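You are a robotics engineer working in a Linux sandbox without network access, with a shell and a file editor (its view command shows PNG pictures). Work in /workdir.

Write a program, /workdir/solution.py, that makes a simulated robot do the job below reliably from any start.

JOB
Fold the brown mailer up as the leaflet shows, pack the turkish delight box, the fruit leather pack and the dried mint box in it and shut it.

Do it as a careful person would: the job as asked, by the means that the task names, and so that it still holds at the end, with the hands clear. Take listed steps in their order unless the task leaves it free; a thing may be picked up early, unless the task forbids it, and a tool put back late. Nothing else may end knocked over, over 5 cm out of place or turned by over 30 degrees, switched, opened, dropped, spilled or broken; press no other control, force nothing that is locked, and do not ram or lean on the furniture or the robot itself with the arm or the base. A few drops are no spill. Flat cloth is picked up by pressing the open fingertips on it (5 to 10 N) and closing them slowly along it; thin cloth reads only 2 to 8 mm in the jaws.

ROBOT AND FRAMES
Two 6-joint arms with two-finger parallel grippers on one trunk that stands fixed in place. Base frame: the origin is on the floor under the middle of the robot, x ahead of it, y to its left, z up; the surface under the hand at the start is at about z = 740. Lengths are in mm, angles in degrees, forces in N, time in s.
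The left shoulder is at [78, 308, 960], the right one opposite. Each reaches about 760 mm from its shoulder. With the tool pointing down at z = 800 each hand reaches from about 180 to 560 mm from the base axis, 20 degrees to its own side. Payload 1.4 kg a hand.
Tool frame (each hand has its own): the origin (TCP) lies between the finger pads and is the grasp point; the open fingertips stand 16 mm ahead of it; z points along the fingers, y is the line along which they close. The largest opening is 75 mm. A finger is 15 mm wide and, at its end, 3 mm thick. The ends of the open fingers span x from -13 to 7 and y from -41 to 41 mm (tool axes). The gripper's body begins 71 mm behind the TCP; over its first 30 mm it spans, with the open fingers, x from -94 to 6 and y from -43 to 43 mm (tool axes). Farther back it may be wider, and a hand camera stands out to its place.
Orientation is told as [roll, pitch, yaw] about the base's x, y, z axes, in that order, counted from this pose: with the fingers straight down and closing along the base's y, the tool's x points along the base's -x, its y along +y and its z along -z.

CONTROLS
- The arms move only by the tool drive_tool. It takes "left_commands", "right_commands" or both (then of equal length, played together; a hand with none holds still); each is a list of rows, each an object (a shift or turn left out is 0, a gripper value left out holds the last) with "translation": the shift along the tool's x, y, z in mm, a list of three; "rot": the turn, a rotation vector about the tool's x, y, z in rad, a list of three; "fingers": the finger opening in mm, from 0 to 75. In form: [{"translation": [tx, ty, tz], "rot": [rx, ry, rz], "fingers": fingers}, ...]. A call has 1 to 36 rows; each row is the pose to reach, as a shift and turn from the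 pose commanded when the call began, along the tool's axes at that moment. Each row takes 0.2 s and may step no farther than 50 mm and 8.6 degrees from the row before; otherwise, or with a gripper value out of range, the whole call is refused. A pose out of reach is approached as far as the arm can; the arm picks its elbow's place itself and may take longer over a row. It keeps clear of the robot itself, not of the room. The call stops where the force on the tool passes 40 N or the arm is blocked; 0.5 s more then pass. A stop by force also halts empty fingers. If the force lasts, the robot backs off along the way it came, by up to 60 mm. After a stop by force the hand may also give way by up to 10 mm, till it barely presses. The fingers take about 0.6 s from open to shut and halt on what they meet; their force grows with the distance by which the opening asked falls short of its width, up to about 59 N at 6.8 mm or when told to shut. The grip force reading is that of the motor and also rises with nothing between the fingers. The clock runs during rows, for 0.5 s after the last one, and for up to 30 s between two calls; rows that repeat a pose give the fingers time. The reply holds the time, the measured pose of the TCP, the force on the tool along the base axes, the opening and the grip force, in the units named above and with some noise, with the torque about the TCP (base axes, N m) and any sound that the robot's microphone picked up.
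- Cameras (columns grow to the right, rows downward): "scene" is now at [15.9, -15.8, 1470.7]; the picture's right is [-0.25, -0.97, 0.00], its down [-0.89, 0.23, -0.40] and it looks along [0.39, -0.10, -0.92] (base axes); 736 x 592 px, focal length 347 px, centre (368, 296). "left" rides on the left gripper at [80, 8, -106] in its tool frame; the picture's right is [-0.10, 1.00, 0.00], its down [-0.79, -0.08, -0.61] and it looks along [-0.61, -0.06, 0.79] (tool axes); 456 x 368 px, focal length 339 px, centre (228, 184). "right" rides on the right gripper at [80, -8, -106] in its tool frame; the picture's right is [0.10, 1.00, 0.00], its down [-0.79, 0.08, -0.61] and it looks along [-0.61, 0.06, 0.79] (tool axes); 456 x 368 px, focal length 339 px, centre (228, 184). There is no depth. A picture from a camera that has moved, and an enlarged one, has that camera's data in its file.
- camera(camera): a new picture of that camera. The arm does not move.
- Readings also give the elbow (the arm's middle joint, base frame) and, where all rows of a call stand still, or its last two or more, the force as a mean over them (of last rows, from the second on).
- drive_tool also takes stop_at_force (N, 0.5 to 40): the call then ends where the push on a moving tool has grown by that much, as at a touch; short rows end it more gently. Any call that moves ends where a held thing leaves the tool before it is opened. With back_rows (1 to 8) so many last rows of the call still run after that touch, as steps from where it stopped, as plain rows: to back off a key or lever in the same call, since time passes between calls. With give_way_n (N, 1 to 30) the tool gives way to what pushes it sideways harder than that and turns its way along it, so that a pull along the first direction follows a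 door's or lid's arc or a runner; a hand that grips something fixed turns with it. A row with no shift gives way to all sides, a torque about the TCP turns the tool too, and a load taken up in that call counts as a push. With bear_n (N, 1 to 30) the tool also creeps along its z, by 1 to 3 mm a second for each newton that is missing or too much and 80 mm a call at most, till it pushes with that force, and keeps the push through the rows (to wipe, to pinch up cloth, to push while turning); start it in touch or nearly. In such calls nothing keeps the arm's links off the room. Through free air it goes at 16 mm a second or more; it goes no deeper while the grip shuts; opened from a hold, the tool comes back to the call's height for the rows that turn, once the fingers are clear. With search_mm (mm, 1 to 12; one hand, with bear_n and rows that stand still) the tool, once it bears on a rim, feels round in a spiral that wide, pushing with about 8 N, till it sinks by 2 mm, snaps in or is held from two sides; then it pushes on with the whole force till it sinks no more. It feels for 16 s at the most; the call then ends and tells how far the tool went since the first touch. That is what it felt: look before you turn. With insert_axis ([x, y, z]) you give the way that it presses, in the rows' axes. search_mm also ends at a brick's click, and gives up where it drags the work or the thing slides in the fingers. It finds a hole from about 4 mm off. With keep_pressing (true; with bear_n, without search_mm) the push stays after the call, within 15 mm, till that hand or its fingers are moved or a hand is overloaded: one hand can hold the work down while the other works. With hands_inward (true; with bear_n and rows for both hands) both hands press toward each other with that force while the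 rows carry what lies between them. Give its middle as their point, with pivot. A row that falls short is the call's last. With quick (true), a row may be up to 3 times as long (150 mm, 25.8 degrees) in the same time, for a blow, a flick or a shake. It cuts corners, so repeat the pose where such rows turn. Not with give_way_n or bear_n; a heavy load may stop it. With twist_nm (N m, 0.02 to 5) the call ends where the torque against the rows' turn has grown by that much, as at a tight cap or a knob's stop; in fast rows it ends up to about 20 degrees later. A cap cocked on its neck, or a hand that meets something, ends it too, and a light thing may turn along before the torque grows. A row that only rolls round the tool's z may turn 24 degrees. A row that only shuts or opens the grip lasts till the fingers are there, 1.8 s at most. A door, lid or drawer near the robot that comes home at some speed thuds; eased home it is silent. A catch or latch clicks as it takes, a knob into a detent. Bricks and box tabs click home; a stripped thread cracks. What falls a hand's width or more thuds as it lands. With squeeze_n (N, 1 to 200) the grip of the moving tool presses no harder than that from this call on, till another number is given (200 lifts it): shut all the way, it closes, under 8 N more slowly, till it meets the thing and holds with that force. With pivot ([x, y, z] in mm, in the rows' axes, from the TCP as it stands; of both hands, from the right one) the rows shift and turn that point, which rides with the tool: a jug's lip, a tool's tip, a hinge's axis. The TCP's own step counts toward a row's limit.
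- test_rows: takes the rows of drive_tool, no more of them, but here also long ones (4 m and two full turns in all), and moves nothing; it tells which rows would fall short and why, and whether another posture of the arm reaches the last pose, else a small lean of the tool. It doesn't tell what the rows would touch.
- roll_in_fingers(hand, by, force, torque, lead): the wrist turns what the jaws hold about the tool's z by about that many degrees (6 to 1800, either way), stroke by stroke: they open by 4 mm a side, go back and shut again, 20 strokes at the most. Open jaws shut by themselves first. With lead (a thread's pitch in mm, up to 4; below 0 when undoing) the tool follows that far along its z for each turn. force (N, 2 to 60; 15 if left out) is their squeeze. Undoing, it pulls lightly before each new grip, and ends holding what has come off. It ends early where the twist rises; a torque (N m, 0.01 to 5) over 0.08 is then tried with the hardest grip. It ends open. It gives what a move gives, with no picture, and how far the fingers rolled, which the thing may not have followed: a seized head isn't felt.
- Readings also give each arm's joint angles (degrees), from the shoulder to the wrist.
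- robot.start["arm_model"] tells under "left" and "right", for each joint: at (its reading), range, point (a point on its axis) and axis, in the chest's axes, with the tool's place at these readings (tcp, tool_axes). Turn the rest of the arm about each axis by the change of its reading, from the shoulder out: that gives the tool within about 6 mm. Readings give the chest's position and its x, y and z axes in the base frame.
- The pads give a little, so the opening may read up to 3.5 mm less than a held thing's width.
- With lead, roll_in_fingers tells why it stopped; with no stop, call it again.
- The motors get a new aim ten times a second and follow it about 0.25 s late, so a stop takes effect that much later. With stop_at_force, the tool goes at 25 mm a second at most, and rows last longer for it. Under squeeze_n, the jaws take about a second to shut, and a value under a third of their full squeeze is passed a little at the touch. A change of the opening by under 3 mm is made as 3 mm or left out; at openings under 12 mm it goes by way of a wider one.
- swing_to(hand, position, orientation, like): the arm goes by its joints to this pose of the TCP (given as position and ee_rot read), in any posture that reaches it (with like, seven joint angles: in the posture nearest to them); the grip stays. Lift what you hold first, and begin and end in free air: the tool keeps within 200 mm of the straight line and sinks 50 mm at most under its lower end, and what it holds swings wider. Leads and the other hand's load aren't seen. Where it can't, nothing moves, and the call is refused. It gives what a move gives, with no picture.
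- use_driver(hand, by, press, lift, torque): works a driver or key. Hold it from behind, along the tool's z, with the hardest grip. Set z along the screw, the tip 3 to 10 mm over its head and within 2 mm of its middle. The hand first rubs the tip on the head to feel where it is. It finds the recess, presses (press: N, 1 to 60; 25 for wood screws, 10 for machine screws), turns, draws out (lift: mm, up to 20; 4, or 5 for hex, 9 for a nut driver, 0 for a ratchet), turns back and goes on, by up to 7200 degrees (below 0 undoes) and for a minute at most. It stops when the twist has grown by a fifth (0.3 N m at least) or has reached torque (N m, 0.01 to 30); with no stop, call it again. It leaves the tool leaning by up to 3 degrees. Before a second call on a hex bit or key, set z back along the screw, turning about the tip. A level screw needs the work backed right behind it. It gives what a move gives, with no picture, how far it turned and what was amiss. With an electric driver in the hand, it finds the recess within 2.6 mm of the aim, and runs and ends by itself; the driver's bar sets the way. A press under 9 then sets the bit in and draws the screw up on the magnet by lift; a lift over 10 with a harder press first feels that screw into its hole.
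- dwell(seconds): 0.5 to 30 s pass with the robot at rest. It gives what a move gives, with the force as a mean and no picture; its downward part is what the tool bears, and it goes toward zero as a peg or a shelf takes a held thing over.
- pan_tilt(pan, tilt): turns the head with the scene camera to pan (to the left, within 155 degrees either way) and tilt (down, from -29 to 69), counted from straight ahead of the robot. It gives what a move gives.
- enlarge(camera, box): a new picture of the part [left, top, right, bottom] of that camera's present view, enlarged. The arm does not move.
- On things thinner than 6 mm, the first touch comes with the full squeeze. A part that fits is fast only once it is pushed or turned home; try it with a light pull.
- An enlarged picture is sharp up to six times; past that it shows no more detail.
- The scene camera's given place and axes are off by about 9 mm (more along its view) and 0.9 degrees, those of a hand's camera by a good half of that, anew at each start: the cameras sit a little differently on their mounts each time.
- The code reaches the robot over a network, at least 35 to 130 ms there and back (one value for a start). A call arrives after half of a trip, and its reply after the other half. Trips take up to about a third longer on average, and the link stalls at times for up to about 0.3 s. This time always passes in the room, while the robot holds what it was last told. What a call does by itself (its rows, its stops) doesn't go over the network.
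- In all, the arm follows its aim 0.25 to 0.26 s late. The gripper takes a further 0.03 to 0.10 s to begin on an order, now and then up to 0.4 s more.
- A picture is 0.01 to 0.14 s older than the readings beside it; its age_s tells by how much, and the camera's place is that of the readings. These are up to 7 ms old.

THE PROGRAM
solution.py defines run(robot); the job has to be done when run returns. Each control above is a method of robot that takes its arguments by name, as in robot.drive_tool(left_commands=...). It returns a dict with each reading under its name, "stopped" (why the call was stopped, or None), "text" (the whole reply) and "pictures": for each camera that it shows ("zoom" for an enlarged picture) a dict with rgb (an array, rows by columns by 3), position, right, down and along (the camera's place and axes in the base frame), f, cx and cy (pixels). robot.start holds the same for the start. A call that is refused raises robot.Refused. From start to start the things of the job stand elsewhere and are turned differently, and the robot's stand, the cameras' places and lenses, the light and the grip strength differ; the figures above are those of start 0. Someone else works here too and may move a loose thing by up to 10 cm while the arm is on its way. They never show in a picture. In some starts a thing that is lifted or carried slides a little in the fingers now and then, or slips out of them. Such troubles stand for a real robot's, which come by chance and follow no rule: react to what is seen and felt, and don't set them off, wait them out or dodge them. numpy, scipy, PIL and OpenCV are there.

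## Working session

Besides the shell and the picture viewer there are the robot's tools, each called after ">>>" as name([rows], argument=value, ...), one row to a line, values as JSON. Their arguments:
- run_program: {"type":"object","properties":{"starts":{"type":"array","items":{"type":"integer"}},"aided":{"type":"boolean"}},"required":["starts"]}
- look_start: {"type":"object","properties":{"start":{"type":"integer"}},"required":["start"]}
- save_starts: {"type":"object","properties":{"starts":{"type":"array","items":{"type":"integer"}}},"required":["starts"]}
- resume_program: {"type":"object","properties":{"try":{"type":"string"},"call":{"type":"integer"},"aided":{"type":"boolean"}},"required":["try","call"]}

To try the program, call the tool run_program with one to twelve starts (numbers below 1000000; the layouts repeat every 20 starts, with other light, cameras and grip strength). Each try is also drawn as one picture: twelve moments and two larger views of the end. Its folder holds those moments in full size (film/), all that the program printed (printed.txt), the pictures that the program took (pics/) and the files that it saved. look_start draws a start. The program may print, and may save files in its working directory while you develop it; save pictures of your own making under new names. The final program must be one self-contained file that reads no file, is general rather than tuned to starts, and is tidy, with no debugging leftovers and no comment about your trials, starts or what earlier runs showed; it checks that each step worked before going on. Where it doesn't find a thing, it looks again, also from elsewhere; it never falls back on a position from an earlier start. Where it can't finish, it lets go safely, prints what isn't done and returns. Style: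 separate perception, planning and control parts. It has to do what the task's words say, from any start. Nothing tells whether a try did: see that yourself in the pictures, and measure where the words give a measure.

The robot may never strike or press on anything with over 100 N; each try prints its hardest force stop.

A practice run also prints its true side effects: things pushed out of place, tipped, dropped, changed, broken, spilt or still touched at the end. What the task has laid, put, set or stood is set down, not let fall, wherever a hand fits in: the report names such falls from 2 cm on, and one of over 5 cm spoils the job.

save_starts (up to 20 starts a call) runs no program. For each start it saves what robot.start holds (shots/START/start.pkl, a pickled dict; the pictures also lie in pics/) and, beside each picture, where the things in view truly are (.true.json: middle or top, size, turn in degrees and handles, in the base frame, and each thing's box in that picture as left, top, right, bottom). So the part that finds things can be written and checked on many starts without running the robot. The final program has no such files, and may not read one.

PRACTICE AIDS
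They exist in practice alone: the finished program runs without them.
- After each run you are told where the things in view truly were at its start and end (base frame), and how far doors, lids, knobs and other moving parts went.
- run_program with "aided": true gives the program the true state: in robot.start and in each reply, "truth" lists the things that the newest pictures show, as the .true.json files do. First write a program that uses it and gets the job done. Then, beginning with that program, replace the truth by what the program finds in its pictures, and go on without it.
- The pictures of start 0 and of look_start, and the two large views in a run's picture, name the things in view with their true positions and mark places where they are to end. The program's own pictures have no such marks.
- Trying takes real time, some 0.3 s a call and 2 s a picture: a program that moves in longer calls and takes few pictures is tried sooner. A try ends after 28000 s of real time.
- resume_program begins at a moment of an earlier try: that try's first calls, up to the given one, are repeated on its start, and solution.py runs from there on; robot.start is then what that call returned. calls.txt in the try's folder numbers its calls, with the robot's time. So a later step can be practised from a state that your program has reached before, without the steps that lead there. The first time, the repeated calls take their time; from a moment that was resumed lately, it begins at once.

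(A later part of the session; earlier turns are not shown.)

```bash
cd /workdir && cat src/f_job.py
```

```text
# =================================================================== the job

Step = namedtuple('Step', 'name action arguments panels', defaults=((), ()))


class Job:
    """The steps of the job. Each can start from whatever a failed try of it has left."""

    def __init__(self, robot):
        self.arms = Arms(robot)
        self.eyes = Eyes(robot, self.arms)
        self.box = self.table = self.places = self.anchor = None
        self.items, self.packed, self.clicks_when_locked = {}, [], {}

    def steps(self):
        return [Step('find the things', self.survey),
                Step('put the things aside', self.clear_table),
                Step('slide the blank within reach', self.slide_blank),
                Step('match the hands to the camera', self.calibrate),
                Step('fold the front wall', self.fold_front_wall, (), ['front wall']),
                *[Step('fold the %s %s' % (hand, ear), fold, [hand], ['front wall', hand + ' ' + ear])
                  for hand in HANDS for ear, fold in (('front ear', self.fold_front_ear), ('back ear', self.fold_back_ear))],
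                Step('crease the right side', self.crease_side, ['right'], ['right outer wall', 'right inner wall']),
                Step('raise the back wall and lock the right side', self.lock_side, ['right']),
                Step('crease the left side', self.crease_side, ['left'], ['left outer wall', 'left inner wall']),
                Step('lock the left side', self.lock_side, ['left']),
                *[Step('pack the ' + item.name, self.pack, [item]) for item in ITEMS],
                *[Step('fold the %s wing' % hand, self.fold_wing, [hand], ['lid', hand + ' lid wing']) for hand in HANDS],
                Step('fold the tuck flap', self.fold_flap, ['right'], ['lid', 'tuck flap']),
                Step('shut the lid', self.shut_lid, ['right'], ['lid'])]

    def attempt(self, step):
        """Try a step up to five times, after a failure from how its panels are then seen to stand. Tell whether it got done."""
        for again in range(5):
            try:
                if again and step.panels:
                    self.look(*step.panels, span=120)
                step.action(*step.arguments)
                return True
            except Exception as failure:
                print('Could not %s: %s.' % (step.name, failure))
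                self.clear_hands()
        return False

    # ------------------------------------------------------------ basic moves

    def look(self, *panels, span=24, otherwise=()):
        """See where the mailer is, and how the named panels and a standing lid and its flap are bent."""
        spans = {'lid': 9, 'tuck flap': 12} if self.box.angle('back wall') > 70 else {}
        self.box = self.eyes.mailer(self.box, {**spans, **dict.fromkeys(panels, span)}, otherwise, loose=not self.anchor)
        return self.box

    def expect(self, name, low, high=180):
        if not low <= self.box.angle(name) <= high:
            raise Failure('the %s stands at %.0f degrees' % (name, self.box.angle(name)))

    def travel(self, hand, *ways, **options):
        """Through free air."""
        self.arms.move({hand: self.arms.swing(hand, *ways)}, rest=1, **options)
        self.arms.settle(hand)

    def approach(self, hand, ways):
        """Go through ways(mailer) to just short of the mailer, and follow it if it has been moved meanwhile."""
        for _ in range(3):
            before = self.box
            self.travel(hand, *ways(before), squeeze_n=200)
            if self.anchor or self.look().distance(before) < 8:
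                return
            self.withdraw(hand)
        raise Failure('the mailer does not keep its place')

    def withdraw(self, *hands):
        """Up and out to the side of the mailer, in front of its lid."""
        paths = {}
        for hand in hands:
            goal = self.arms.goal[hand]
            u, v, z = self.box.local(goal.tip)
            above = self.box.way((u, v, max(z, 125)), goal.rot)
            aside = self.box.way((SIDE[hand] * max(SIDE[hand] * u, 150), min(v, -20), max(z, 135)), goal.rot)
            paths[hand] = [above, aside] + self.arms.swing(hand, stand_by(self.box, hand), start=aside)
        self.arms.move(paths)

    def park(self, *hands):
        self.arms.move({hand: self.arms.swing(hand, parked(self.arms.linkage[hand])) for hand in hands})

    def release(self, hand, gap=26, off=None):
        tip, rot = self.arms.pose(hand)
        away = tip + (-55 * rot[:, 2] if off is None else off)
        self.arms.move({hand: [Way(tip, rot, 0), Way(tip, rot, gap), Way(tip, rot, gap), Way(away, rot, gap)]}, step=15, squeeze_n=200)

    def let_go(self, hand):
        """Open the hand where it is, and take it up and out of the mailer."""
        tip, rot = self.arms.pose(hand)
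        gap, back = min(75, self.arms.width(hand) + 22), tip - 30 * rot[:, 2] + 30 * UP
        if tip[2] < TABLE + 260:
            self.arms.move({hand: [Way(tip, rot, gap)]}, rest=2, squeeze_n=200)
            self.arms.move({hand: [Way(back, rot, gap), Way(vec(*back[:2], max(back[2], TABLE + 125)), rot, gap)]}, step=15)
            if self.box and self.box.angle('back wall') > 22 and abs(self.box.local(back)[0]) < 200:
                self.withdraw(hand)

    def clear_hands(self):
        """Take both hands away, the one that holds the mailer last."""
        hands, self.anchor = sorted(HANDS, key=lambda hand: hand == self.anchor), None
        for hand in hands:
            for _ in range(3):
                try:
                    self.let_go(hand)
                    self.park(hand)
                    break
                except Failure as failure:
                    print('The %s hand is held up: %s.' % (hand, failure))

    def pinches(self, hand):
        return .8 < self.arms.width(hand) < 5

    def check_pinch(self, hand):
        if not self.pinches(hand):
            raise Failure('the %s hand has missed the card' % hand)

    def pinch(self, grasp, bend=None, down=3, gap=34, from_edge=False):
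        """Take a standing panel between the fingers, along the tool or square to the panel's edge."""
        hand = grasp.hand

        def astride(box, distance):
            way = grasp.way(box.bent(bend or {}), gap)
            return way._replace(tip=grasp.way(box).tip + distance * (grasp.outward(box) if from_edge else -way.rot[:, 2]))
        for _ in range(2):
            self.approach(hand, lambda box: [astride(box, 75), astride(box, 45)])
            held = self.box.bent(bend or {})
            self.arms.move({hand: [astride(self.box, 0), grasp.way(held), grasp.way(held, down=down)]}, step=15, rest=1)
            if self.pinches(hand):
                self.box = held
                return
            self.release(hand, gap, astride(self.box, 60).tip - astride(self.box, 0).tip)
            self.withdraw(hand)
            self.look(PANELS[grasp.panel].parent, grasp.panel, span=60)
        raise Failure('the %s hand has missed the %s' % (hand, grasp.panel))

    def carry(self, grasp, bend, down, count=6):
        """Bend a held panel about its crease, pressing that on the table."""
        goal = self.box.bent(bend)
        self.arms.move({grasp.hand: [grasp.way(state, down=down) for state in self.box.towards(goal, count)]}, step=20)
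        self.box = goal

    def steady(self, down=8, against=np.zeros(3)):
        """The way of the hand that holds the mailer, while it bears a push."""
        return self.arms.goal[self.anchor]._replace(force=-down * UP - against)

    def hold(self, hand, place):
        """Hold the mailer down by its front wall, at about this place."""
        grasp = grasp_for(hand, 'anchor')
        if self.anchor != hand:
            self.unhold()
            self.pinch(grasp, down=8, from_edge=True)
            self.anchor = hand
            self.look()
        for _ in range(3):
            if self.box.distance(place) > 16:
                self.drag(grasp, place)
                self.look()

    def drag(self, grasp, place):
        """Bring the mailer to a place by its front wall, which is raised a little meanwhile."""
        route = drag_route(self.table, self.box, self.box.put(place.pose))
        self.arms.move({grasp.hand: [grasp.way(state.put(state.pose, 8), down=-1) for state in route]
                        + [grasp.way(route[-1], down=8)]}, step=15, rest=1)
        self.check_pinch(grasp.hand)
        self.box = route[-1]

    def unhold(self):
        hand, self.anchor = self.anchor, None
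        if hand:
            self.release(hand, off=60 * UP)
            self.withdraw(hand)
            self.look('front wall', span=9)

    def pin(self, hand, place, lean, down, tipped=False):
        """Hold the mailer down with the shut fingers on its base. If it may be tipped back, come in behind its front wall."""
        if tipped:
            self.travel(hand, *[pin_way(self.box, hand, (place[0], v), lean, height) for v, height in ((70, 150), (50, 45))], squeeze_n=200)
        else:
            self.approach(hand, lambda box: [pin_way(box, hand, place, lean, height) for height in (130, 20)])
        self.arms.move({hand: [pin_way(self.box, hand, place, lean, 0, force) for force in (0, down)]}, step=10)
        self.anchor = hand

    def unpin(self):
        hand, self.anchor = self.anchor, None
        way = self.arms.goal[hand]
        rot = turn(self.box.axes[:, 1], 12 * SIDE[hand]) @ way.rot
        self.arms.move({hand: [Way(way.tip + 25 * UP, rot), Way(way.tip + 127 * UP + 25 * SIDE[hand] * self.box.axes[:, 0], rot)]}, step=25)
        self.withdraw(hand)

    def tow(self, place):
        """Slide the mailer to a place with both hands, as they hold it."""
        for _ in range(3):
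            if self.box.distance(place) > 14:
                route = self.box.towards(self.box.put(place.pose), 4)
                self.arms.move({hand: [self.box.ride(self.arms.goal[hand], state) for state in route] for hand in HANDS}, step=10, rest=2)
                self.box = route[-1]
                self.look()

    def scoop_in_air(self, grasp, bend, height):
        """With the mailer lifted by its front wall, pinch a panel that lay flat; then set the mailer down again."""
        hand, rest, lifted = grasp.hand, self.steady(), self.box.put(self.box.pose, height)
        near, enter, close, grasp = scoop_ways(grasp, lifted, lifted.bent(bend), 22, 64, 14)
        self.arms.move({self.anchor: [rest._replace(tip=rest.tip + 58 * UP, force=UP)]}, step=20)
        try:
            self.travel(hand, *near, squeeze_n=200)
            self.arms.move({hand: enter}, step=7)
            self.arms.move({hand: close}, step=8, rest=2)
            self.check_pinch(hand)
            self.box = self.box.bent(bend)
            self.arms.move({self.anchor: [rest], hand: [grasp.way(self.box, down=3)]}, step=8)
        except Failure:
            self.release(hand)
            self.arms.move({self.anchor: [rest]}, step=15)
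            raise
        return grasp

    # ------------------------------------------------------------ the things

    def others(self, item):
        return [block(other, self.items[other.name]) for other in ITEMS if other not in self.packed and other is not item]

    def take(self, hand, item, leans, box):
        """Grip an item that lies on the table, beside the box if that stands. Gives the item's pose and the hand's lean."""
        for again in range(6):
            if again:
                self.park(*HANDS)
                self.items[item.name] = self.eyes.item(item)
            for _ in range(4):
                plan = item_grasp(self.arms.linkage[hand], self.table, self.items[item.name], leans, box)
                if plan is None:
                    near, pull = pull_ways(self.arms.linkage[hand], item, self.items[item.name], box)
                    self.travel(hand, *near)
                    self.arms.move({hand: pull}, step=12)
                    break
                pose, lean = plan
                self.travel(hand, item_way(pose, lean, 60))
                seen = find_item(self.eyes.from_hand(hand), item)
                if seen is None and again < 2:
                    break
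                seen = pose if seen is None else vec(*seen[:2], pose[2] + wrapped(seen[2] - pose[2], 180))
                self.items[item.name] = seen
                if np.abs(seen - pose).max() < 12:
                    if self.grip(hand, item, seen, lean):
                        return seen, lean
                    break
        raise Failure('the %s cannot be taken' % item.name)

    def grip(self, hand, item, pose, lean):
        width = item.size[1]
        gap = np.clip(width + 2 * (finger_room(item, pose, self.others(item)) - 9), width + 12, 75)
        self.arms.move({hand: [item_way(pose, lean, 40, gap), item_way(pose, lean, 1, gap), item_way(pose, lean, 1, gap, 4)]}, step=12, rest=1)
        height = self.arms.pose(hand)[0][2] - TABLE + 4
        self.arms.move({hand: [item_way(pose, lean, height, gap), item_way(pose, lean, height, 0)]}, rest=5, squeeze_n=12)
        if -6 < self.arms.width(hand) - width < 4:
            return True
        self.arms.move({hand: [item_way(pose, lean, height, 75), item_way(pose, lean, 80, 75)]}, step=20)
        return False

    def holds(self, hand, item):
        return self.arms.goal[hand].grip == 0 and self.arms.width(hand) > item.size[1] - 10

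    def check_held(self, hand, item):
        if not self.holds(hand, item):
            raise Failure('the %s has slipped out of the fingers' % item.name)

    def set_down(self, hand, item, way, via=()):
        """Lower a held item until it bears on what is below it, and let go."""
        self.check_held(hand, item)
        self.arms.move({hand: [*via, way._replace(tip=way.tip + 15 * UP)]}, step=18, resume=False)
        self.check_held(hand, item)
        self.arms.move({hand: [way, way._replace(force=-3 * UP)]}, step=6, rest=1)
        gap = self.arms.width(hand) + 9
        way = way._replace(tip=vec(*way.tip[:2], self.arms.pose(hand)[0][2]), grip=gap)
        self.arms.move({hand: [way]}, rest=2)
        self.arms.move({hand: [way._replace(tip=way.tip - 40 * way.rot[:, 2])]}, step=15)

    @contextmanager
    def holding(self, hand, item, leans, box=None):
        """Lift an item, and give the hand's lean. If what follows fails while it is still in the fingers, put it back."""
        pose, lean = self.take(hand, item, leans, box)
        try:
            self.arms.move({hand: [item_way(pose, lean, 55, 0)]}, step=20)
            self.check_held(hand, item)
            yield lean
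        except Failure:
            if self.holds(hand, item):
                tip, rot = self.arms.pose(hand)
                self.travel(hand, Way(vec(*tip[:2], TABLE + 100), rot, 0), item_way(pose, lean, 100, 0))
                self.set_down(hand, item, item_way(pose, lean, 4, 0))
            raise

    def survey(self):
        self.park(*HANDS)
        self.box = self.eyes.level_head(self.eyes.blank())
< truncated lines 300-453 >
...      self.box = self.box.bent({'front wall': 80})
        shut = grasp.way(self.box)._replace(force=rise[-1].force)
        pinned([shut] * 3 + [shut._replace(grip=13)] * 4 + [shut, grasp.way(self.box, down=5)], step=8, rest=2)
        self.check_pinch(hand)
        self.unpin()

    def overfold(self, grasp):
        """Bend the upright front wall on to about 147 degrees. For the last of that it pivots in a light grip."""
        hand = grasp.hand

        def height():
            return self.arms.pose(hand)[0][2] - TABLE - CARD / 2
        radius = height()
        self.carry(grasp, {'front wall': 128}, 10)
        way = self.arms.goal[hand]
        self.arms.move({hand: [way]}, rest=3, squeeze_n=12)
        for angle, down in zip(np.linspace(131, 176, 16), np.linspace(10, 25, 16)):
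            self.arms.move({hand: [grasp.way(self.box.bent({'front wall': angle}), down=down)._replace(rot=way.rot)]}, step=8)
            if height() < radius * sin(147):
                break
        self.arms.wait(6)
        self.arms.move({hand: [way]}, step=8)
        self.carry(grasp, {'front wall': 92}, 2, count=4)

    def fold_front_wall(self):
        """Stand the front wall up, and fold it far enough past square that it springs back to upright."""
        hand = 'right' if self.places.front.origin[1] < 0 else 'left'
        grasp = grasp_for(hand, 'front wall')
        if self.box.angle('front wall') < 13:
            self.slide_blank(30)
            self.lever_front_wall(hand)
            if not any(self.lever_front_wall(hand) for _ in range(3)):
                raise Failure('the front wall slips off the finger')
            self.withdraw(hand)
        if self.box.angle('front wall') < 50:
            self.lift_front_wall(grasp)
        else:
            self.pinch(grasp, from_edge=True)
        self.carry(grasp, {'front wall': 90}, 6, count=1)
        self.drag(grasp, self.places.ears.put(self.places.ears.pose - (10, 0, 0)))
        self.overfold(grasp)
        self.release(hand, 30)
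        self.withdraw(hand)
        self.box = self.box.bent({'front wall': 86, 'left front ear': -10, 'right front ear': -10})
        self.look('front wall', 'left front ear', 'right front ear')
        self.expect('front wall', 78, 100)

    def fold_front_ear(self, hand):
        grasp = grasp_for(hand, 'front ear')
        self.hold(OTHER[hand], self.places.ears)
        self.pinch(grasp, {grasp.panel: max(24, self.box.angle(grasp.panel))}, gap=54)
        self.carry(grasp, {grasp.panel: 139}, 1, count=10)
        self.arms.wait(6)
        self.carry(grasp, {grasp.panel: 85}, 1, count=4)
        self.release(hand)
        self.withdraw(hand)
        self.look(grasp.panel)
        self.expect(grasp.panel, 68, 102)

    def fold_back_ear(self, hand):
        grasp = grasp_for(hand, 'back ear')
        self.hold(OTHER[hand], self.places.ears)
        grasp = self.scoop_in_air(grasp, {grasp.panel: max(55, self.box.angle(grasp.panel))}, 34)
        self.carry(grasp, {grasp.panel: 122}, 4)
        self.arms.wait(6)
        self.carry(grasp, {grasp.panel: 72}, 2, count=4)
        self.release(hand)
        self.withdraw(hand)
        self.look(grasp.panel)
        self.expect(grasp.panel, 58, 102)

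    def crease_side(self, hand):
        """Bend the outer and the inner wall so that they stay half up."""
        grasp, outer, inner = grasp_for(hand, 'side'), hand + ' outer wall', hand + ' inner wall'
        self.hold(OTHER[hand], self.places.sides if self.box.angle('back wall') > 70 else self.places.ears)
        if self.box.angle(outer) < 22:
            self.box = side_bent(self.box, hand, 0, np.clip(self.box.angle(inner) / 2, 0, 15))
            grasp = self.scoop_in_air(grasp, side_bent(self.box, hand, 5, 44).angles, 50)
        else:
            self.pinch(grasp, down=0, from_edge=True)

        def lead(*stages):
            stages = np.concatenate([np.linspace(a, b, 7)[1:] for a, b in zip(stages, stages[1:])])
            self.arms.move({hand: [grasp.way(side_bent(self.box, hand, a, b))._replace(force=push * inward(self.box, hand, a)) for a, b, push in stages],
                            self.anchor: [self.steady(8, push * inward(self.box, hand, a)) for a, _, push in stages]}, step=20)
        lead((self.box.angle(outer), self.box.angle(inner), .8), (90, 8, 2.4))
        self.arms.wait(5)
        lead((90, 8, 2.4), (45, 72, 0))
        self.arms.wait(3)
        lead((45, 72, 0), (48, 42, 0))
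        self.release(hand)
        self.withdraw(hand)
        self.box = side_bent(self.box, hand, 49, 34)
        self.look(outer, inner, span=30)
        self.expect(outer, 28)
        self.expect(inner, 18)

    def raise_back_wall(self, hand, again):
        """Stand the back wall up by its ear, and keep hold of that. The other hand pins the base, which the lid would tip."""
        other, ear = OTHER[hand], hand + ' back ear'
        self.unhold()
        self.pin(other, (25, 0), (15, 12), 6, tipped=again)
        if again:
            self.box = self.box.bent({'back wall': 30, ear: 75})
            self.look('back wall', ear, span=32)
        if self.box.angle('back wall') < 22:
            grasp, rest = grasp_for(hand, 'low back wall'), self.box.angle(ear)
            self.pinch(grasp)
            self.carry(grasp, {ear: 90}, 3, count=1)
            self.carry(grasp, {'back wall': 48}, 4, count=4)
            self.tow(self.places.sides)
            self.carry(grasp, {'back wall': 68}, 4, count=2)
            self.arms.wait(5)
            self.carry(grasp, {'back wall': 35, ear: rest}, 2, count=4)
            self.release(hand, 30)
        grasp = grasp_for(hand, 'high back wall')
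        self.pinch(grasp, {ear: max(80, self.box.angle(ear))})
        self.carry(grasp, {ear: 90}, 3, count=1)
        self.carry(grasp, {'back wall': 66}, 3, count=3)
        self.tow(self.places.sides)
        self.unpin()
        self.anchor = hand
        self.carry(grasp, {'back wall': 86}, 6, count=3)

    def press_home(self, hand, squeezed, clicks):
        """Press a rolled side down ever harder with the palm. The fingers, barely touching, keep its tabs over their slots."""
        linkage, rot, grip = self.arms.linkage[hand], squeezed.rot, squeezed.grip + 1
        for opening in (grip + 6, grip):
            self.arms.move({hand: [squeezed._replace(grip=opening)]}, step=15, rest=6)
        if self.arms.reading[hand + '_gripper_force'] > 30:
            return
        self.arms.move({hand: [Way(squeezed.tip - 7 * UP, rot, grip, -8 * UP, PALM)]}, step=5, rest=2)
        for press, seconds in ((20, .5), (28, 2), (33, 6), (35, 10), (37, 10), (40, 10)):
            self.arms.move({hand: [palm_way(linkage, self.arms.pose(hand)[0], rot, grip, press)]}, step=10, rest=2, may_stop=True)
            self.arms.wait(seconds)
            if self.arms.clicks >= clicks:
                break
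        self.arms.move({hand: [palm_way(linkage, *self.arms.pose(hand), grip, 0)]}, step=30, may_stop=True)

    def roll_side(self, hand, clicks):
        """Roll a creased side over the ears, and press it home until so many clicks have been heard in all."""
        near, rise, squeeze = roll_ways(self.box, hand)
        self.travel(hand, *near, squeeze_n=200)
        self.arms.move({hand: rise}, step=12)
        self.arms.move({hand: squeeze}, step=8, rest=8)
        squeezed = Way(*self.arms.pose(hand), self.arms.width(hand))
        for _ in range(4):
            if 6 < squeezed.grip < 13 and self.arms.clicks < clicks:
                self.press_home(hand, squeezed, clicks)
        self.release(hand, max(24, self.arms.width(hand) + 14), 55 * UP)
        self.arms.move({hand: [self.box.way((SIDE[hand] * 100, 0, 115), upright(self.box, hand, 15, 25))]})
        self.withdraw(hand)

    def lock_side(self, hand):
        """Roll a side until both its tabs have clicked home. The other hand holds the back wall up, or else the mailer down."""
        other, outer = OTHER[hand], hand + ' outer wall'
        first = self.box.angle(other + ' wall top') < 70
        locked = {**side_angles(hand, 90, 90, 90), hand + ' front ear': 90, hand + ' back ear': 90}
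        sprung = {**side_angles(hand, 52, 35, 65), **{hand + ear: self.box.angle(hand + ear) for ear in (' front ear', ' back ear')}}
        creased = side_angles(hand, 46, 5, 28)
        again = hand in self.clicks_when_locked
        clicks = self.clicks_when_locked.setdefault(hand, self.arms.clicks + 2)
        rolled = self.box.angle(hand + ' wall top') > 20
        self.box = self.box.bent(sprung if rolled else creased)
        if self.arms.clicks < clicks:
            if first:
                self.raise_back_wall(other, again)
            else:
                self.hold(other, self.places.sides)
        for _ in range(5):
            if self.arms.clicks >= clicks:
                break
            self.look(outer, span=16, otherwise=[creased] * rolled + [locked] * (self.arms.clicks == clicks - 1))
            try:
                self.roll_side(hand, clicks)
            except Failure as failure:
                print('Could not roll the %s side: %s.' % (hand, failure))
                self.let_go(hand)
            self.box, rolled = self.box.bent(sprung), True
        if self.arms.clicks < clicks:
            raise Failure('the tabs of the %s side have not clicked home' % hand)
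        if first and self.anchor:
            self.anchor = None
            self.release(other, 24, 70 * UP)
            self.withdraw(other)
        self.box = self.box.bent({**locked, 'front wall': 89, 'back wall': 88 if first else 90, other + ' back ear': 75 if first else 90})
        self.look(outer, span=14, otherwise=[sprung])
        self.expect(outer, 78)
        self.box = self.box.bent({outer: 90})

    # ------------------------------------------------------------ the lid

    def fold_wing(self, hand):
        """Bend a wing by its tip, then squeeze it flat on the lid, so that it stays a little past square."""
        grasp = grasp_for(hand, 'wing')
        wing = grasp.panel
        self.hold(OTHER[hand], self.places.lid)
        self.arms.move({self.anchor: [self.steady(12)]})
        self.look(wing, span=12)
        if self.box.angle(wing) < 55:
            self.pinch(grasp, down=0, gap=50)
            self.carry(grasp, {wing: 15, 'lid': 4}, 2, count=1)
            self.carry(grasp, {wing: 120}, 2, count=7)
            self.arms.wait(4)
            self.carry(grasp, {wing: 70, 'lid': 3}, 0, count=2)
            self.release(hand, 30)
            box = self.look(wing, span=12)
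            self.arms.move({hand: [grasp.way(box.bent({wing: 35}), 40, back=65)]})
        box = self.box
        self.travel(hand, wing_way(box, hand, 75, 42, 14, 200), wing_way(box, hand, 40, 42, 14), squeeze_n=200)
        sweep = [wing_way(box, hand, out, front, rear, push=push) for out, front, rear, push in ((12, 40, 8, 0), (-10, 38, 4, 2.5), (-28, 28, 2, 3))]
        for way in sweep:
            self.arms.move({hand: [way], self.anchor: [self.steady(12, way.force)]}, step=12)
        self.arms.move({hand: [wing_way(box, hand, -28, 3, -3)], self.anchor: [self.steady(12)]}, step=8, rest=3)
        self.arms.wait(3)
        self.arms.move({hand: [wing_way(box, hand, *place) for place in ((-26, 20, 4), (-10, 40, 10), (30, 40, 20), (80, 40, 20, 200))]}, step=15)
        self.withdraw(hand)
        self.box = box.bent({wing: 100})
        self.look(wing)
        self.expect(wing, 88)

    def fold_flap(self, hand):
        grasp = grasp_for(hand, 'flap')
        self.hold(OTHER[hand], self.places.lid)
        self.arms.move({self.anchor: [self.steady(12)]})
        box = self.look()
        way = grasp.way(box, 50)
        self.travel(hand, way._replace(tip=way.tip + 55 * grasp.outward(box) - 20 * way.rot[:, 2]), squeeze_n=200)
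        self.arms.move({hand: [way, grasp.way(box)]}, step=15, rest=2)
        self.check_pinch(hand)
        self.carry(grasp, {'tuck flap': 60, 'lid': -16}, 2, count=4)
        self.carry(grasp, {'tuck flap': 118, 'lid': -30}, 4, count=4)
        self.arms.wait(5)
        self.carry(grasp, {'tuck flap': 70, 'lid': -5}, 2, count=5)
        self.carry(grasp, {'tuck flap': 64, 'lid': 14}, 2, count=2)
        self.arms.wait(3)
        self.carry(grasp, {'lid': 2}, 1, count=1)
        self.release(hand, 30)
        self.withdraw(hand)
        self.look('tuck flap')
        self.expect('tuck flap', 45)

    def tuck_flap(self, hand):
        """Bend the flap under between the fingers, and lead it down behind the front wall."""
        lid, flap = self.box.angle('lid'), self.box.angle('tuck flap')
        self.approach(hand, lambda box: [corner_way(box, hand, lid, flap, 16, lift)._replace(force=0 * UP) for lift in (70, 35)])
        box, lids = self.box, lid + max(0, 22 - lid) * vec(.15, .3, .5, 1)
        self.arms.move({hand: [corner_way(box, hand, lid, flap, 16)]}, step=12)
        self.arms.move({hand: [corner_way(box, hand, *stage) for stage in ((lids[0], min(flap + 17, 92), 14), (lids[1], 92, 12), (lids[1], 92, 2))]}, step=8)
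        self.arms.move({hand: [corner_way(box, hand, *stage, squeezed=True) for stage in ((lids[2], 104), (lids[3], 116))]}, step=8)
        if self.arms.width(hand) > self.arms.goal[hand].grip + 6:
            raise Failure('the tuck flap has not bent under')
        for angle in (34, 46, 54, 60, 66):
            if angle > lid:
                self.arms.move({hand: [corner_way(box, hand, angle, 116, squeezed=True)]}, step=8)
        self.arms.move({hand: [lid_way(box, hand, 67, 26, 56, 4), lid_way(box, hand, 70, 5, 66, 4)]}, step=8)

    def shut_lid(self, hand):
        """Tuck the flap in and press the lid home."""
        self.unhold()
        if self.look().distance(self.places.lid) > 30 and self.box.angle('lid') < 30:
            self.hold(OTHER[hand], self.places.lid)
            self.unhold()
        if self.box.angle('lid') < 64:
            self.tuck_flap(hand)
        else:
            self.approach(hand, lambda box: [lid_way(box, hand, box.angle('lid'), 0, 66, lift=lift) for lift in (70, 25)])
        box = self.box
        self.arms.move({hand: [lid_way(box, hand, angle, 0, 66, press) for angle, press in ((80, 6), (90, 8), (90, 14))]}, step=6, rest=2)
        self.arms.wait(4)
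        self.arms.move({hand: [lid_way(box, hand, 90, 0, 66, press, lift) for press, lift in ((3, 0), (0, 10), (0, 25), (0, 80))]}, step=6)
        self.box = box.bent({'lid': 90, 'tuck flap': 90})
        self.withdraw(hand)
        self.arms.wait(5)
        self.look(otherwise=[{'lid': angle, 'tuck flap': 62} for angle in (12, 28, 44, 60, 72)])
        self.expect('lid', 81)


def run(robot):
    job = Job(robot)
    steps = job.steps()
    for number, step in enumerate(steps):
        if not job.attempt(step):
            print('Not done: %s.' % '; '.join(step.name for step in steps[number:]))
            return
    job.park(*HANDS)
    print('The mailer is folded, packed and shut.')
```

```bash
cd /workdir && sed -n 296,456p src/f_job.py
```

```text
    def survey(self):
        self.park(*HANDS)
        self.box = self.eyes.level_head(self.eyes.blank())
        self.items = {item.name: self.eyes.item(item) for item in ITEMS}
        view = self.eyes.head
        self.table = Table(view, footprint(self.box) + [view.at_height(view.project(corners), TABLE) for corners in self.others(None)])
        self.places = work_places(self.table)

    def clear_table(self):
        """Move the items that lie where the blank will be folded."""
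        busy, moved = busy_area(self.table, self.box, self.places), []
        for _ in range(2 * len(ITEMS) + 1):
            self.items = {item.name: self.eyes.item(item) for item in ITEMS}
            in_the_way = [item for item in ITEMS if sample(busy, cells(block(item, self.items[item.name]))).min() < (0 if item.name in moved else 15) + 1]
            if not in_the_way:
                return
            item, places = next_aside(self.arms.linkage, self.table, busy, self.items, in_the_way)
            hand = hand_for(self.items[item.name])
            with self.holding(hand, item, places) as lean:
                self.travel(hand, item_way(places[lean], lean, 55, 0))
                self.set_down(hand, item, item_way(places[lean], lean, 4, 0))
            self.arms.move({hand: [item_way(places[lean], lean, 90, None)]})
            self.park(hand)
            moved.append(item.name)
        raise Failure('some things are still in the way')

    def pack(self, item):
        """Lay an item into the box, on top of those before it. One that has fallen on the rim or into the box is put right."""
        hand, floor, laid = hand_for(self.items[item.name]), CARD + sum(other.size[2] for other in self.packed), False
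        self.unhold()
        for tries in range(5):
            if self.look().distance(self.places.lid) > 45:
                self.hold('right', self.places.lid)
                self.unhold()
            view = self.eyes.close_up(self.box.at(0, 10, 90), 250)
            share, place = share_inside(view, self.box, item), vec(0, 6, floor)
            if self.packed:
                place[:2] = place_in_box(view, self.box, self.packed[-1], floor - self.packed[-1].size[2]).clip(-16, 16)
            if share < .05:
                self.lay_in(hand, item, place)
            elif tries < 3 and share_inside(view, self.box, item, 115) > share + .04:
                self.reseat(hand, item, vec(SIDE[hand] * 58, 2, 38), place, 75, (8, -28))
            elif not laid:
                self.reseat(hand, item, vec(*place_in_box(view, self.box, item, floor), floor), place, item.size[1] + 16, (-12, -12))
            else:
                self.packed.append(item)
                return
            laid = True
        raise Failure('the %s is not seen in the box' % item.name)

    def lay_in(self, hand, item, place):
        s = SIDE[hand]

        def way(u, v, z, grip=0):
            return packing_way(self.box, hand, lean, (u, v, z), grip)
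        with self.holding(hand, item, PACKING_LEANS, self.box) as lean:
            x, y, yaw = self.items[item.name]
            self.travel(hand, item_way((min(x, 560), -s * max(abs(y), 260), yaw), lean, 70, 0), way(s * 240, -20, 94))
            self.check_held(hand, item)
            if self.look().distance(self.places.lid) > 70:
                raise Failure('the mailer has been moved')
            self.travel(hand, way(s * 240, -20, 94), way(s * 165, place[1] - 3, 94))
            self.set_down(hand, item, way(*place + 9 * UP), [way(place[0] + s * 15, place[1] - 3, 94)])
        self.arms.move({hand: [way(place[0], -15, 115, None), way(s * 240, -20, 120, 75)]}, step=25)

    def reseat(self, hand, item, lying, place, gap, leans):
        """Take up an item where it has fallen, level it by going from one lean to another, and set it down in its place."""
        def way(at, height, grip=gap, lean=leans[0]):
            return packing_way(self.box, hand, lean, at + height * UP, grip, 4)
        beside, above = way(vec(SIDE[hand] * 240, -20, 0), 115), way(lying * (1, 1, 0), 115)
        self.travel(hand, beside, above)
        self.arms.move({hand: [way(lying, 10)]}, step=10, rest=1)
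        self.arms.move({hand: [way(lying, 10, 0)]}, rest=5, squeeze_n=12)
        if self.holds(hand, item):
            over = vec(*place[:2], max(lying[2], place[2]))
            self.set_down(hand, item, way(place, 10, 0, leans[1]), [way(lying, 22, 0), way(over, 22, 0), way(over, 25, 0, leans[1])])
        else:
            self.arms.move({hand: [way(lying, 10)]}, rest=2)
        self.arms.move({hand: [above._replace(grip=None), beside]}, step=25)

    # ------------------------------------------------------------ the blank

    def slide_blank(self, tolerance=22):
        goal, linkage = self.places.front, self.arms.linkage
        for _ in range(6):
            self.box = self.box.put(self.eyes.blank().pose)
            if self.box.distance(goal) < tolerance:
                return
            spots, route = drag_plan(linkage, self.table, self.box, goal)

            def ways(box, height, down=0.):
                return {hand: pressing(linkage[hand], box.at(*spot) + height * UP, down) for hand, spot in spots.items()}
            self.arms.move({hand: self.arms.swing(hand, way) for hand, way in ways(self.box, 50).items()})
            if self.box.distance(self.look()) < 20:
                self.arms.move({hand: [way, way._replace(force=-8 * UP)] for hand, way in ways(self.box, 0).items()}, step=12, rest=1)
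                self.arms.move({hand: [pressing(linkage[hand], b.at(*spot), 8, 3 * unit(b.at(*spot) - a.at(*spot)))
                                       for a, b in zip([self.box] + route, route)] for hand, spot in spots.items()}, step=12, rest=2)
                self.arms.catch_up(*spots)
                self.arms.move({hand: [pressing(linkage[hand], self.arms.pose(hand)[0] + height * UP) for height in (0, 70)] for hand in spots}, step=15)
            self.park(*spots)
        raise Failure('the blank does not follow the fingers')

    def calibrate(self):
        """Learn the arms' errors from how their cameras see the flat blank."""
        self.slide_blank(40)
        self.box = self.eyes.level_head(self.box)
        for hand in HANDS:
            self.eyes.sightings[hand].clear()
            for way in sighting_ways(self.arms.linkage[hand], self.table, self.box):
                self.travel(hand, way)
                self.arms.recalibrate(hand, self.eyes.sight_blank(hand, self.box))
            self.park(hand)
            if len(self.eyes.sightings[hand]) < 5:
                raise Failure('the %s camera does not see the blank well' % hand)
        if self.box.distance(self.look()) > 3:
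            raise Failure('the blank was moved meanwhile')

    def lever_front_wall(self, hand):
        """Bend the front wall's edge off the table: one finger pins the base, the other presses on the edge, and the hand rocks.

        Tells whether the edge stayed on the finger to the end."""
        u, away = SIDE[hand] * 25, vec(0, 1, 0)
        self.approach(hand, lambda box: [lever_way(box, hand, (u, -128, z), 1, rock, 75) for z, rock in ((70, 0), (30, -6))])
        box = self.box

        def outer_finger():
            tip, rot = self.arms.pose(hand)
            return min((box.local(tip + d * self.arms.width(hand) / 2 * rot[:, 1]) for d in (-1, 1)), key=lambda p: p[1])

        def pressed(rock, grip, both=False):
            return lever_way(box, hand, pivot, -1, rock, grip, 2.5 * away - 21 * UP, both)
        self.arms.move({hand: [lever_way(box, hand, (u, -128, 2), 1, -6, 75, force) for force in (0 * UP, -2 * UP)]}, step=6)
        self.arms.move({hand: [lever_way(box, hand, (u, -119, outer_finger()[2]), 1, -6, 75, 1.5 * away - 2 * UP)]}, step=6)
        edge = outer_finger()
        pivot = edge + 75 * away + CARD * UP
        self.arms.move({hand: [lever_way(box, hand, edge, 1, -2, 75, -4 * UP), pressed(-2, 75, True)]}, step=12)
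        self.arms.move({hand: [pressed(-2, 50, True)]}, rest=1, squeeze_n=7)
        self.arms.move({hand: [pressed(0, 50), pressed(24, 50)]}, step=15, rest=4, may_stop=True)
        held = self.arms.width(hand) > 56
        self.arms.move({hand: [lever_way(box, hand, pivot + z * UP, -1, rock, 75) for z, rock in ((0, 24), (30, 24), (70, 0))]}, step=20)
        self.box = box.bent({'front wall': .635 * box.angle('front wall') + 9})
        return held

    def lift_front_wall(self, grasp):
        """Raise the front wall with a finger behind its edge, and pinch it. The other hand pins the base."""
        hand = grasp.hand

        def pinned(ways, **options):
            self.arms.move({hand: ways, self.anchor: [self.steady(21, way.force * (1, 1, 0)) for way in ways]}, **options)
        self.pin(OTHER[hand], (20, -15), (25, 0), 21)
        near, (low, _), _ = lift_ways(grasp, self.look())
        self.travel(hand, *near)
        self.arms.move({hand: [low, low._replace(force=-3 * UP)]}, step=6, rest=1)
        _, enter, rise = lift_ways(grasp, self.box.put(self.box.pose, np.clip(self.arms.pose(hand)[0][2] - low.tip[2] + 2.5, 0, 6)))
        self.arms.move({hand: enter}, step=6, rest=1)
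        pinned(rise, step=8)
        self.box = self.box.bent({'front wall': 80})
        shut = grasp.way(self.box)._replace(force=rise[-1].force)
        pinned([shut] * 3 + [shut._replace(grip=13)] * 4 + [shut, grasp.way(self.box, down=5)], step=8, rest=2)
        self.check_pinch(hand)
```

```bash
cd /workdir && cat dev/dry.py && grep -n "def packing_way" -A16 src/e_planning.py && grep -n "def item_way" -A12 src/e_planning.py && grep -n "def place_in_box" -A40 src/d_perception.py && grep -n "def share_inside" -A22 src/d_perception.py
```

```text
"""dry run of the job with an ideal world: reach, arm-arm gap, trunk, table and card clearance"""
exec(open('/workdir/dev/load.py').read())
from scipy.spatial import cKDTree
import warnings; warnings.simplefilter('ignore')
_s=open('/workdir/dev/shape.py').read().split('\n',1)[1]
_s=_s.replace("q=inverse(hand,tip,rot)","q=NOM[hand].inverse(tip,rot)").replace("shoulder(hand)","NOM[hand].shoulder"); NOM={h:Linkage(h) for h in HANDS}; exec(_s)
def _fill(p,d=6):
    o=p.outline; lo,hi=o.min(0),o.max(0); G=np.stack(np.meshgrid(np.arange(lo[0],hi[0],d),np.arange(lo[1],hi[1],d),[0.]),-1).reshape(-1,3); G=list(G[inside(o,G)>0])
    for a,b in zip(o,np.roll(o,-1,0)): G+=list(np.linspace(a,b,int(np.linalg.norm(b-a)/4)+2))
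    return np.array(G)
FILL={n:_fill(p) for n,p in PANELS.items()}
class Rob:
    def __init__(s,st): s.start=dict(st)
    def drive_tool(s,**k): return dict(s.start,stopped=None,text='')
    dwell=drive_tool
class Any(float):
    __lt__=__gt__=__le__=__ge__=lambda s,o: True
class FakeArms(Arms):
    job=None; report=None; fine=3; cards=True
    def joints(s,h): return s.linkage[h].solve(s.goal[h]) if hasattr(s,'goal') else s.motors(h)
    def width(s,h):
        f=sys._getframe(1); n=f.f_code.co_name
        if n in('grip','set_down'): return f.f_locals['item'].size[1]-1
        if n=="holds": return 50.
        if n=='lever_front_wall': return 60.
        return 9. if n=='roll_side' else max(2,s.goal[h].grip) if hasattr(s,'goal') else 75
    def move(s,paths,step=35,rest=0,may_stop=False,**o):
        aims={h:s._aims(h,s._steps(h,p,step)) for h,p in paths.items()}; n=max(len(a) for a in aims.values()); R={}
        def note(k,v,*w):
            if v<R.get(k,(1e9,))[0]: R[k]=(round(v),*w)
        st=[]; f=sys._getframe(1)
        while f and f.f_code.co_name not in('attempt','dry','<module>'): st.append(f'{f.f_code.co_name}:{f.f_lineno}'); f=f.f_back
        free=st[0].split(':')[0] in('travel','withdraw','park'); box=s.job.box
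        if free and box is not None and s.cards and not any('scoop_in' in x for x in st): card={k:box.on(k,FILL[k]) for k in PANELS}
        else: card={}
        for i in sorted(set(list(range(0,n,s.fine))+[n-1])):
            cur={h:(aims[h][min(i,len(aims[h])-1)] if h in aims else (*s.command[h],s.goal[h])) for h in HANDS}
            P={h:parts(h,c[0],c[1],c[2].grip) for h,c in cur.items()}; g=gap(P['left'],P['right'])
            if len(g)>1: note('ARMS',g[0]-(20 if 'fore' in g or 'j4' in g else 0),*g[1:],f'{i}/{n}')
            for h in aims:
                for k,Q in P[h].items():
                    if k!='fore': note('PLATE',np.hypot(np.maximum(Q[:,0]-150,0),np.maximum(abs(Q[:,2]-885)-15,0)).min(),h,k,f'{i}/{n}')
                w=cur[h][2]; q=s.linkage[h].solve(w); tip,rot,_=s.linkage[h].forward(q); note('LEAN',-np.linalg.norm(spin_of(rot.T@w.rot)),h,f'{i}/{n}')
                m=np.minimum(q-JOINT_RANGE[:,0],JOINT_RANGE[:,1]-q); note('JOINT',m.min(),h,int(m.argmin()+1))
                for k,Q in parts(h,tip,rot,w.grip).items():
                    if k!='fing': note('TABLE',Q[:,2].min()-740,h,k,f'{i}/{n}')
                    if card and k not in('fore','j4'):
                        t=cKDTree(Q)
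                        for c,X in card.items(): note('CARD',min(99,t.query(X,distance_upper_bound=30)[0].min()-1.5),h,k,c,f'{i}/{n}')
        s.report.append((st,R))
        super().move(paths,step,rest,**o); s.clicks+=2*('roll_side' in st[0])
LIMIT=dict(ARMS=22,PLATE=22,TABLE=12,LEAN=-1.5,CARD=5)
class FakeEyes:
    def close_up(s,*a): return None
    def __init__(s,job): s.job=job; s.sightings={h:[] for h in HANDS}
    def mailer(s, box, panels, *a, **k): return box
    def blank(s): return s.job.box
    def level_head(s,b): return b
    def sight_blank(s,h,b): s.sightings[h].append(0); return np.zeros(9)
    def item(s,it): return s.job.items[it.name]
    def from_hand(s,h): return s.job
class Open:
    inside=free=lambda s,p: 99.
ST7=shot(7)[0]
def make(pose,places,angles=None,fine=3):
    job=Job.__new__(Job); job.arms=FakeArms(Rob(ST7)); job.arms.job=job; job.arms.report=[]; job.arms.fine=fine; job.eyes=FakeEyes(job); job.anchor=None; job.packed=[]; job.clicks_when_locked={}
    job.box=Mailer(*pose,angles); job.table=Open(); job.places=Places(*[Mailer(*p) for p in places]); job.items={it.name:vec(x,400,90) for it,x in zip(ITEMS,(320,410,500))}
    for h in HANDS: job.arms.goal[h]=parked(NOM[h])._replace(force=np.zeros(3),point=np.zeros(3)); job.arms.command[h]=job.arms.goal[h][:2]
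    return job
_N=[0]
def share_inside(*a):
    _N[0]+=1; return 0 if _N[0]%2 else 1
def find_item(job,it,floor=0):
    if job is None: return None
    return job.items[it.name].copy()
def peek(*a,**k): pass
def show(job):
    for st,R in job.arms.report:
        bad=[f'{k} {" ".join(map(str,v))}' for k,v in R.items() if k in LIMIT and v[0]<LIMIT[k]]
        if bad: print('   ','<'.join(st),'|',' | '.join(bad))
    job.arms.report.clear()
def dry(job,first,last,verbose=True):
    for name,step,*a in job.steps()[first:last+1]:
        if verbose: print(name)
        try: step(*a[0])
        except Failure as e:
            if not verbose: raise
            print('   FAIL',e)
        if verbose: show(job)
if __name__=='__main__':
    P=eval(sys.argv[1]); dry(make(P[0],P),int(sys.argv[2]),int(sys.argv[3]))
320:def packing_way(box, hand, lean, place, grip=0, back=12):
321-    """The hand closing along v, and leaned back from the lid."""
322-    return box.way(place, turn(box.axes[:, 0], back) @ item_way((0, 0, box.yaw + 90 - 90 * SIDE[hand]), lean).rot, grip)
323-
324-
325-def drag_route(table, box, goal):
326-    """The states through which the blank slides to its goal, straight or round a corner, keeping off what stands there."""
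327-    routes = [box.towards(goal, 8)] + [box.towards(via, 6) + via.towards(goal, 4) for via in (
328-        goal.put((x, *goal.pose[1:])) for x in (min(box.pose[0], goal.pose[0]), goal.pose[0] - 50))]
329-    return max(routes, key=lambda route: min(25, *[room_for(table, state) for state in route[1:]]))
330-
331-
332-def drag_plan(linkages, table, box, goal):
333-    """Where the hands press on the blank to slide it toward its goal, and the states that they lead it through.
334-
335-    Both hands go as far along the route as they can. If they cannot, the nearer one shifts the blank without turning it."""
336-    def awkwardness(hand, place):
228:def item_way(pose, lean, height=0., grip=75, down=0.):
229-    """The hand across an item, with its camera toward the item's yaw."""
230-    along = vec(cos(pose[2]), sin(pose[2]), 0)
231-    return Way(vec(*pose[:2], TABLE + height), tool_axes(sin(lean) * along - cos(lean) * UP, along), grip, -down * UP)
232-
233-
234-def clearance(box, way):
235-    """How far the open hand stays from the folded box and its standing lid."""
236-    corners = box.local(np.vstack([hull(way), way.tip + np.outer((-42, 42), way.rot[:, 1])]))
237-    points = ((2 * corners[:, None] + corners) / 3).reshape(-1, 3)
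238-    solids = ((0, 0, 34), (95, 60, 34)), ((0, 62, 150), (138, 20, 90))
239-    return min(np.linalg.norm(np.maximum(0, np.abs(points - middle) - half), axis=1).min() for middle, half in solids)
240-
154:def place_in_box(view, box, item, floor):
155-    """The (u, v) of an item that lies so high in the box, as far as the fingers can follow it there."""
156-    pose = find_item(view, item, TABLE + floor)
157-    return vec(0, 6) if pose is None else np.clip(box.local((*pose[:2], TABLE))[:2], (-40, -6), (40, 12))
158-
159-
160-def _rims(spacing=5):
161-    """Points along the cut edges and creases of the blank: panel, place, direction, outward direction, is a crease."""
162-    rims = []
163-    for index, (name, panel) in enumerate(PANELS.items()):
164-        children = [p for p in PANELS.values() if p.parent == name]
165-        for a, b in zip(panel.outline, np.roll(panel.outline, -1, 0)):
166-            out = cross(unit(b - a), UP)
167-            out *= np.sign(out @ (a - panel.outline.mean(0)))
168-            count = max(1, int(np.linalg.norm(b - a) / spacing))
169-            for point in a + np.outer(np.arange(.5, count) / count, b - a):
170-                if not any(inside(child.outline, point + out) > 0 for child in children):
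171-                    rims.append((index, point, unit(b - a), out, out @ panel.out < -.999))
172-    return [np.array(column) for column in zip(*rims)]
173-
174-
175-RIM_PANEL, RIM_POINT, RIM_ALONG, RIM_OUT, RIM_CREASE = _rims()
176-
177-
178-def find_blank(view):
179-    """Roughly where the flat blank lies: where the picture brightens outward all along its outline."""
180-    light = view.from_above(cv2.GaussianBlur(view.light, (0, 0), 1.5))
181-    slope = np.dstack([cv2.Sobel(light, cv2.CV_32F, 0, 1), cv2.Sobel(light, cv2.CV_32F, 1, 0)]) / 8
182-    slope *= ((view.from_above(view.clear) > 4) / (np.linalg.norm(slope, axis=2) + .02))[..., None]
183-    border = np.all([inside(panel.outline, RIM_POINT + 6 * RIM_OUT) < 0 for panel in PANELS.values()], 0)
184-    half, best = 80, (-np.inf,)
185-    slope = np.pad(cv2.GaussianBlur(slope, (0, 0), 1), ((half, half), (half, half), (0, 0)))
186-    for yaw in np.arange(-270, 90, 2.5):
187-        rot = turn(UP, yaw)[:2, :2]
188-        pattern = np.zeros((2 * half + 1, 2 * half + 1, 2), np.float32)
189-        pattern[tuple(np.round(RIM_POINT[border, :2] @ rot.T / CELL).astype(int).T + half)] = RIM_OUT[border, :2] @ rot.T
190-        score = cv2.matchTemplate(slope, pattern, cv2.TM_CCORR)
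191-        best = max(best, (score.max(), *GRID[np.unravel_index(score.argmax(), score.shape)], yaw))
192-    return Mailer(*best[1:])
193-
194-
114:def share_inside(view, box, item, side=86):
115-    """How much of an item is seen through the opening of the box, taken to reach so far to either side."""
116-    opening = view.project([box.at(u, v, 66) for u, v in ((-side, -53), (side, -53), (side, 53), (-side, 53))])
117-    seen = cv2.fillConvexPoly(np.zeros(view.light.shape, np.uint8), np.round(opening).astype(np.int32), 1) & tinted(view, item)[0]
118-    return np.count_nonzero(seen) / cv2.contourArea(view.project(block(item, box.pose)[4:]).astype(np.float32))
119-
120-
121-def find_item(view, item, floor=TABLE):
122-    """The (x, y, yaw) of an item, from the patch of its colour; None if it is not in view."""
123-    sure, likely = tinted(view, item)
124-    _, labels, stats, _ = cv2.connectedComponentsWithStats(sure)
125-    evidence = np.where(likely, 1., np.where(view.robot, 0., -1.))
126-    sums = np.pad(evidence.cumsum(1), ((0, 0), (1, 0)))
127-
128-    def coverage(pose):
129-        """Coloured less other pixels within the item's silhouette, and the size of that."""
130-        hull = cv2.convexHull(view.project(block(item, pose, floor)).astype(np.float32))[:, 0]
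131-        rows = np.arange(max(0, np.ceil(hull[:, 1].min())), min(len(sums) - 1, hull[:, 1].max())).astype(int)
132-        a, b = hull, np.roll(hull, -1, 0)
133-        share = (rows[:, None] - a[:, 1]) / (b[:, 1] - a[:, 1] + 1e-6)
134-        cuts = np.where((share >= -1e-3) & (share <= 1.001), a[:, 0] + share * (b[:, 0] - a[:, 0]), np.nan)
135-        ends = np.clip(np.column_stack([np.nanmin(cuts, 1), np.nanmax(cuts, 1)]) + .5, 0, sums.shape[1] - 1.001)
136-        whole, part = ends.astype(int), ends % 1
```

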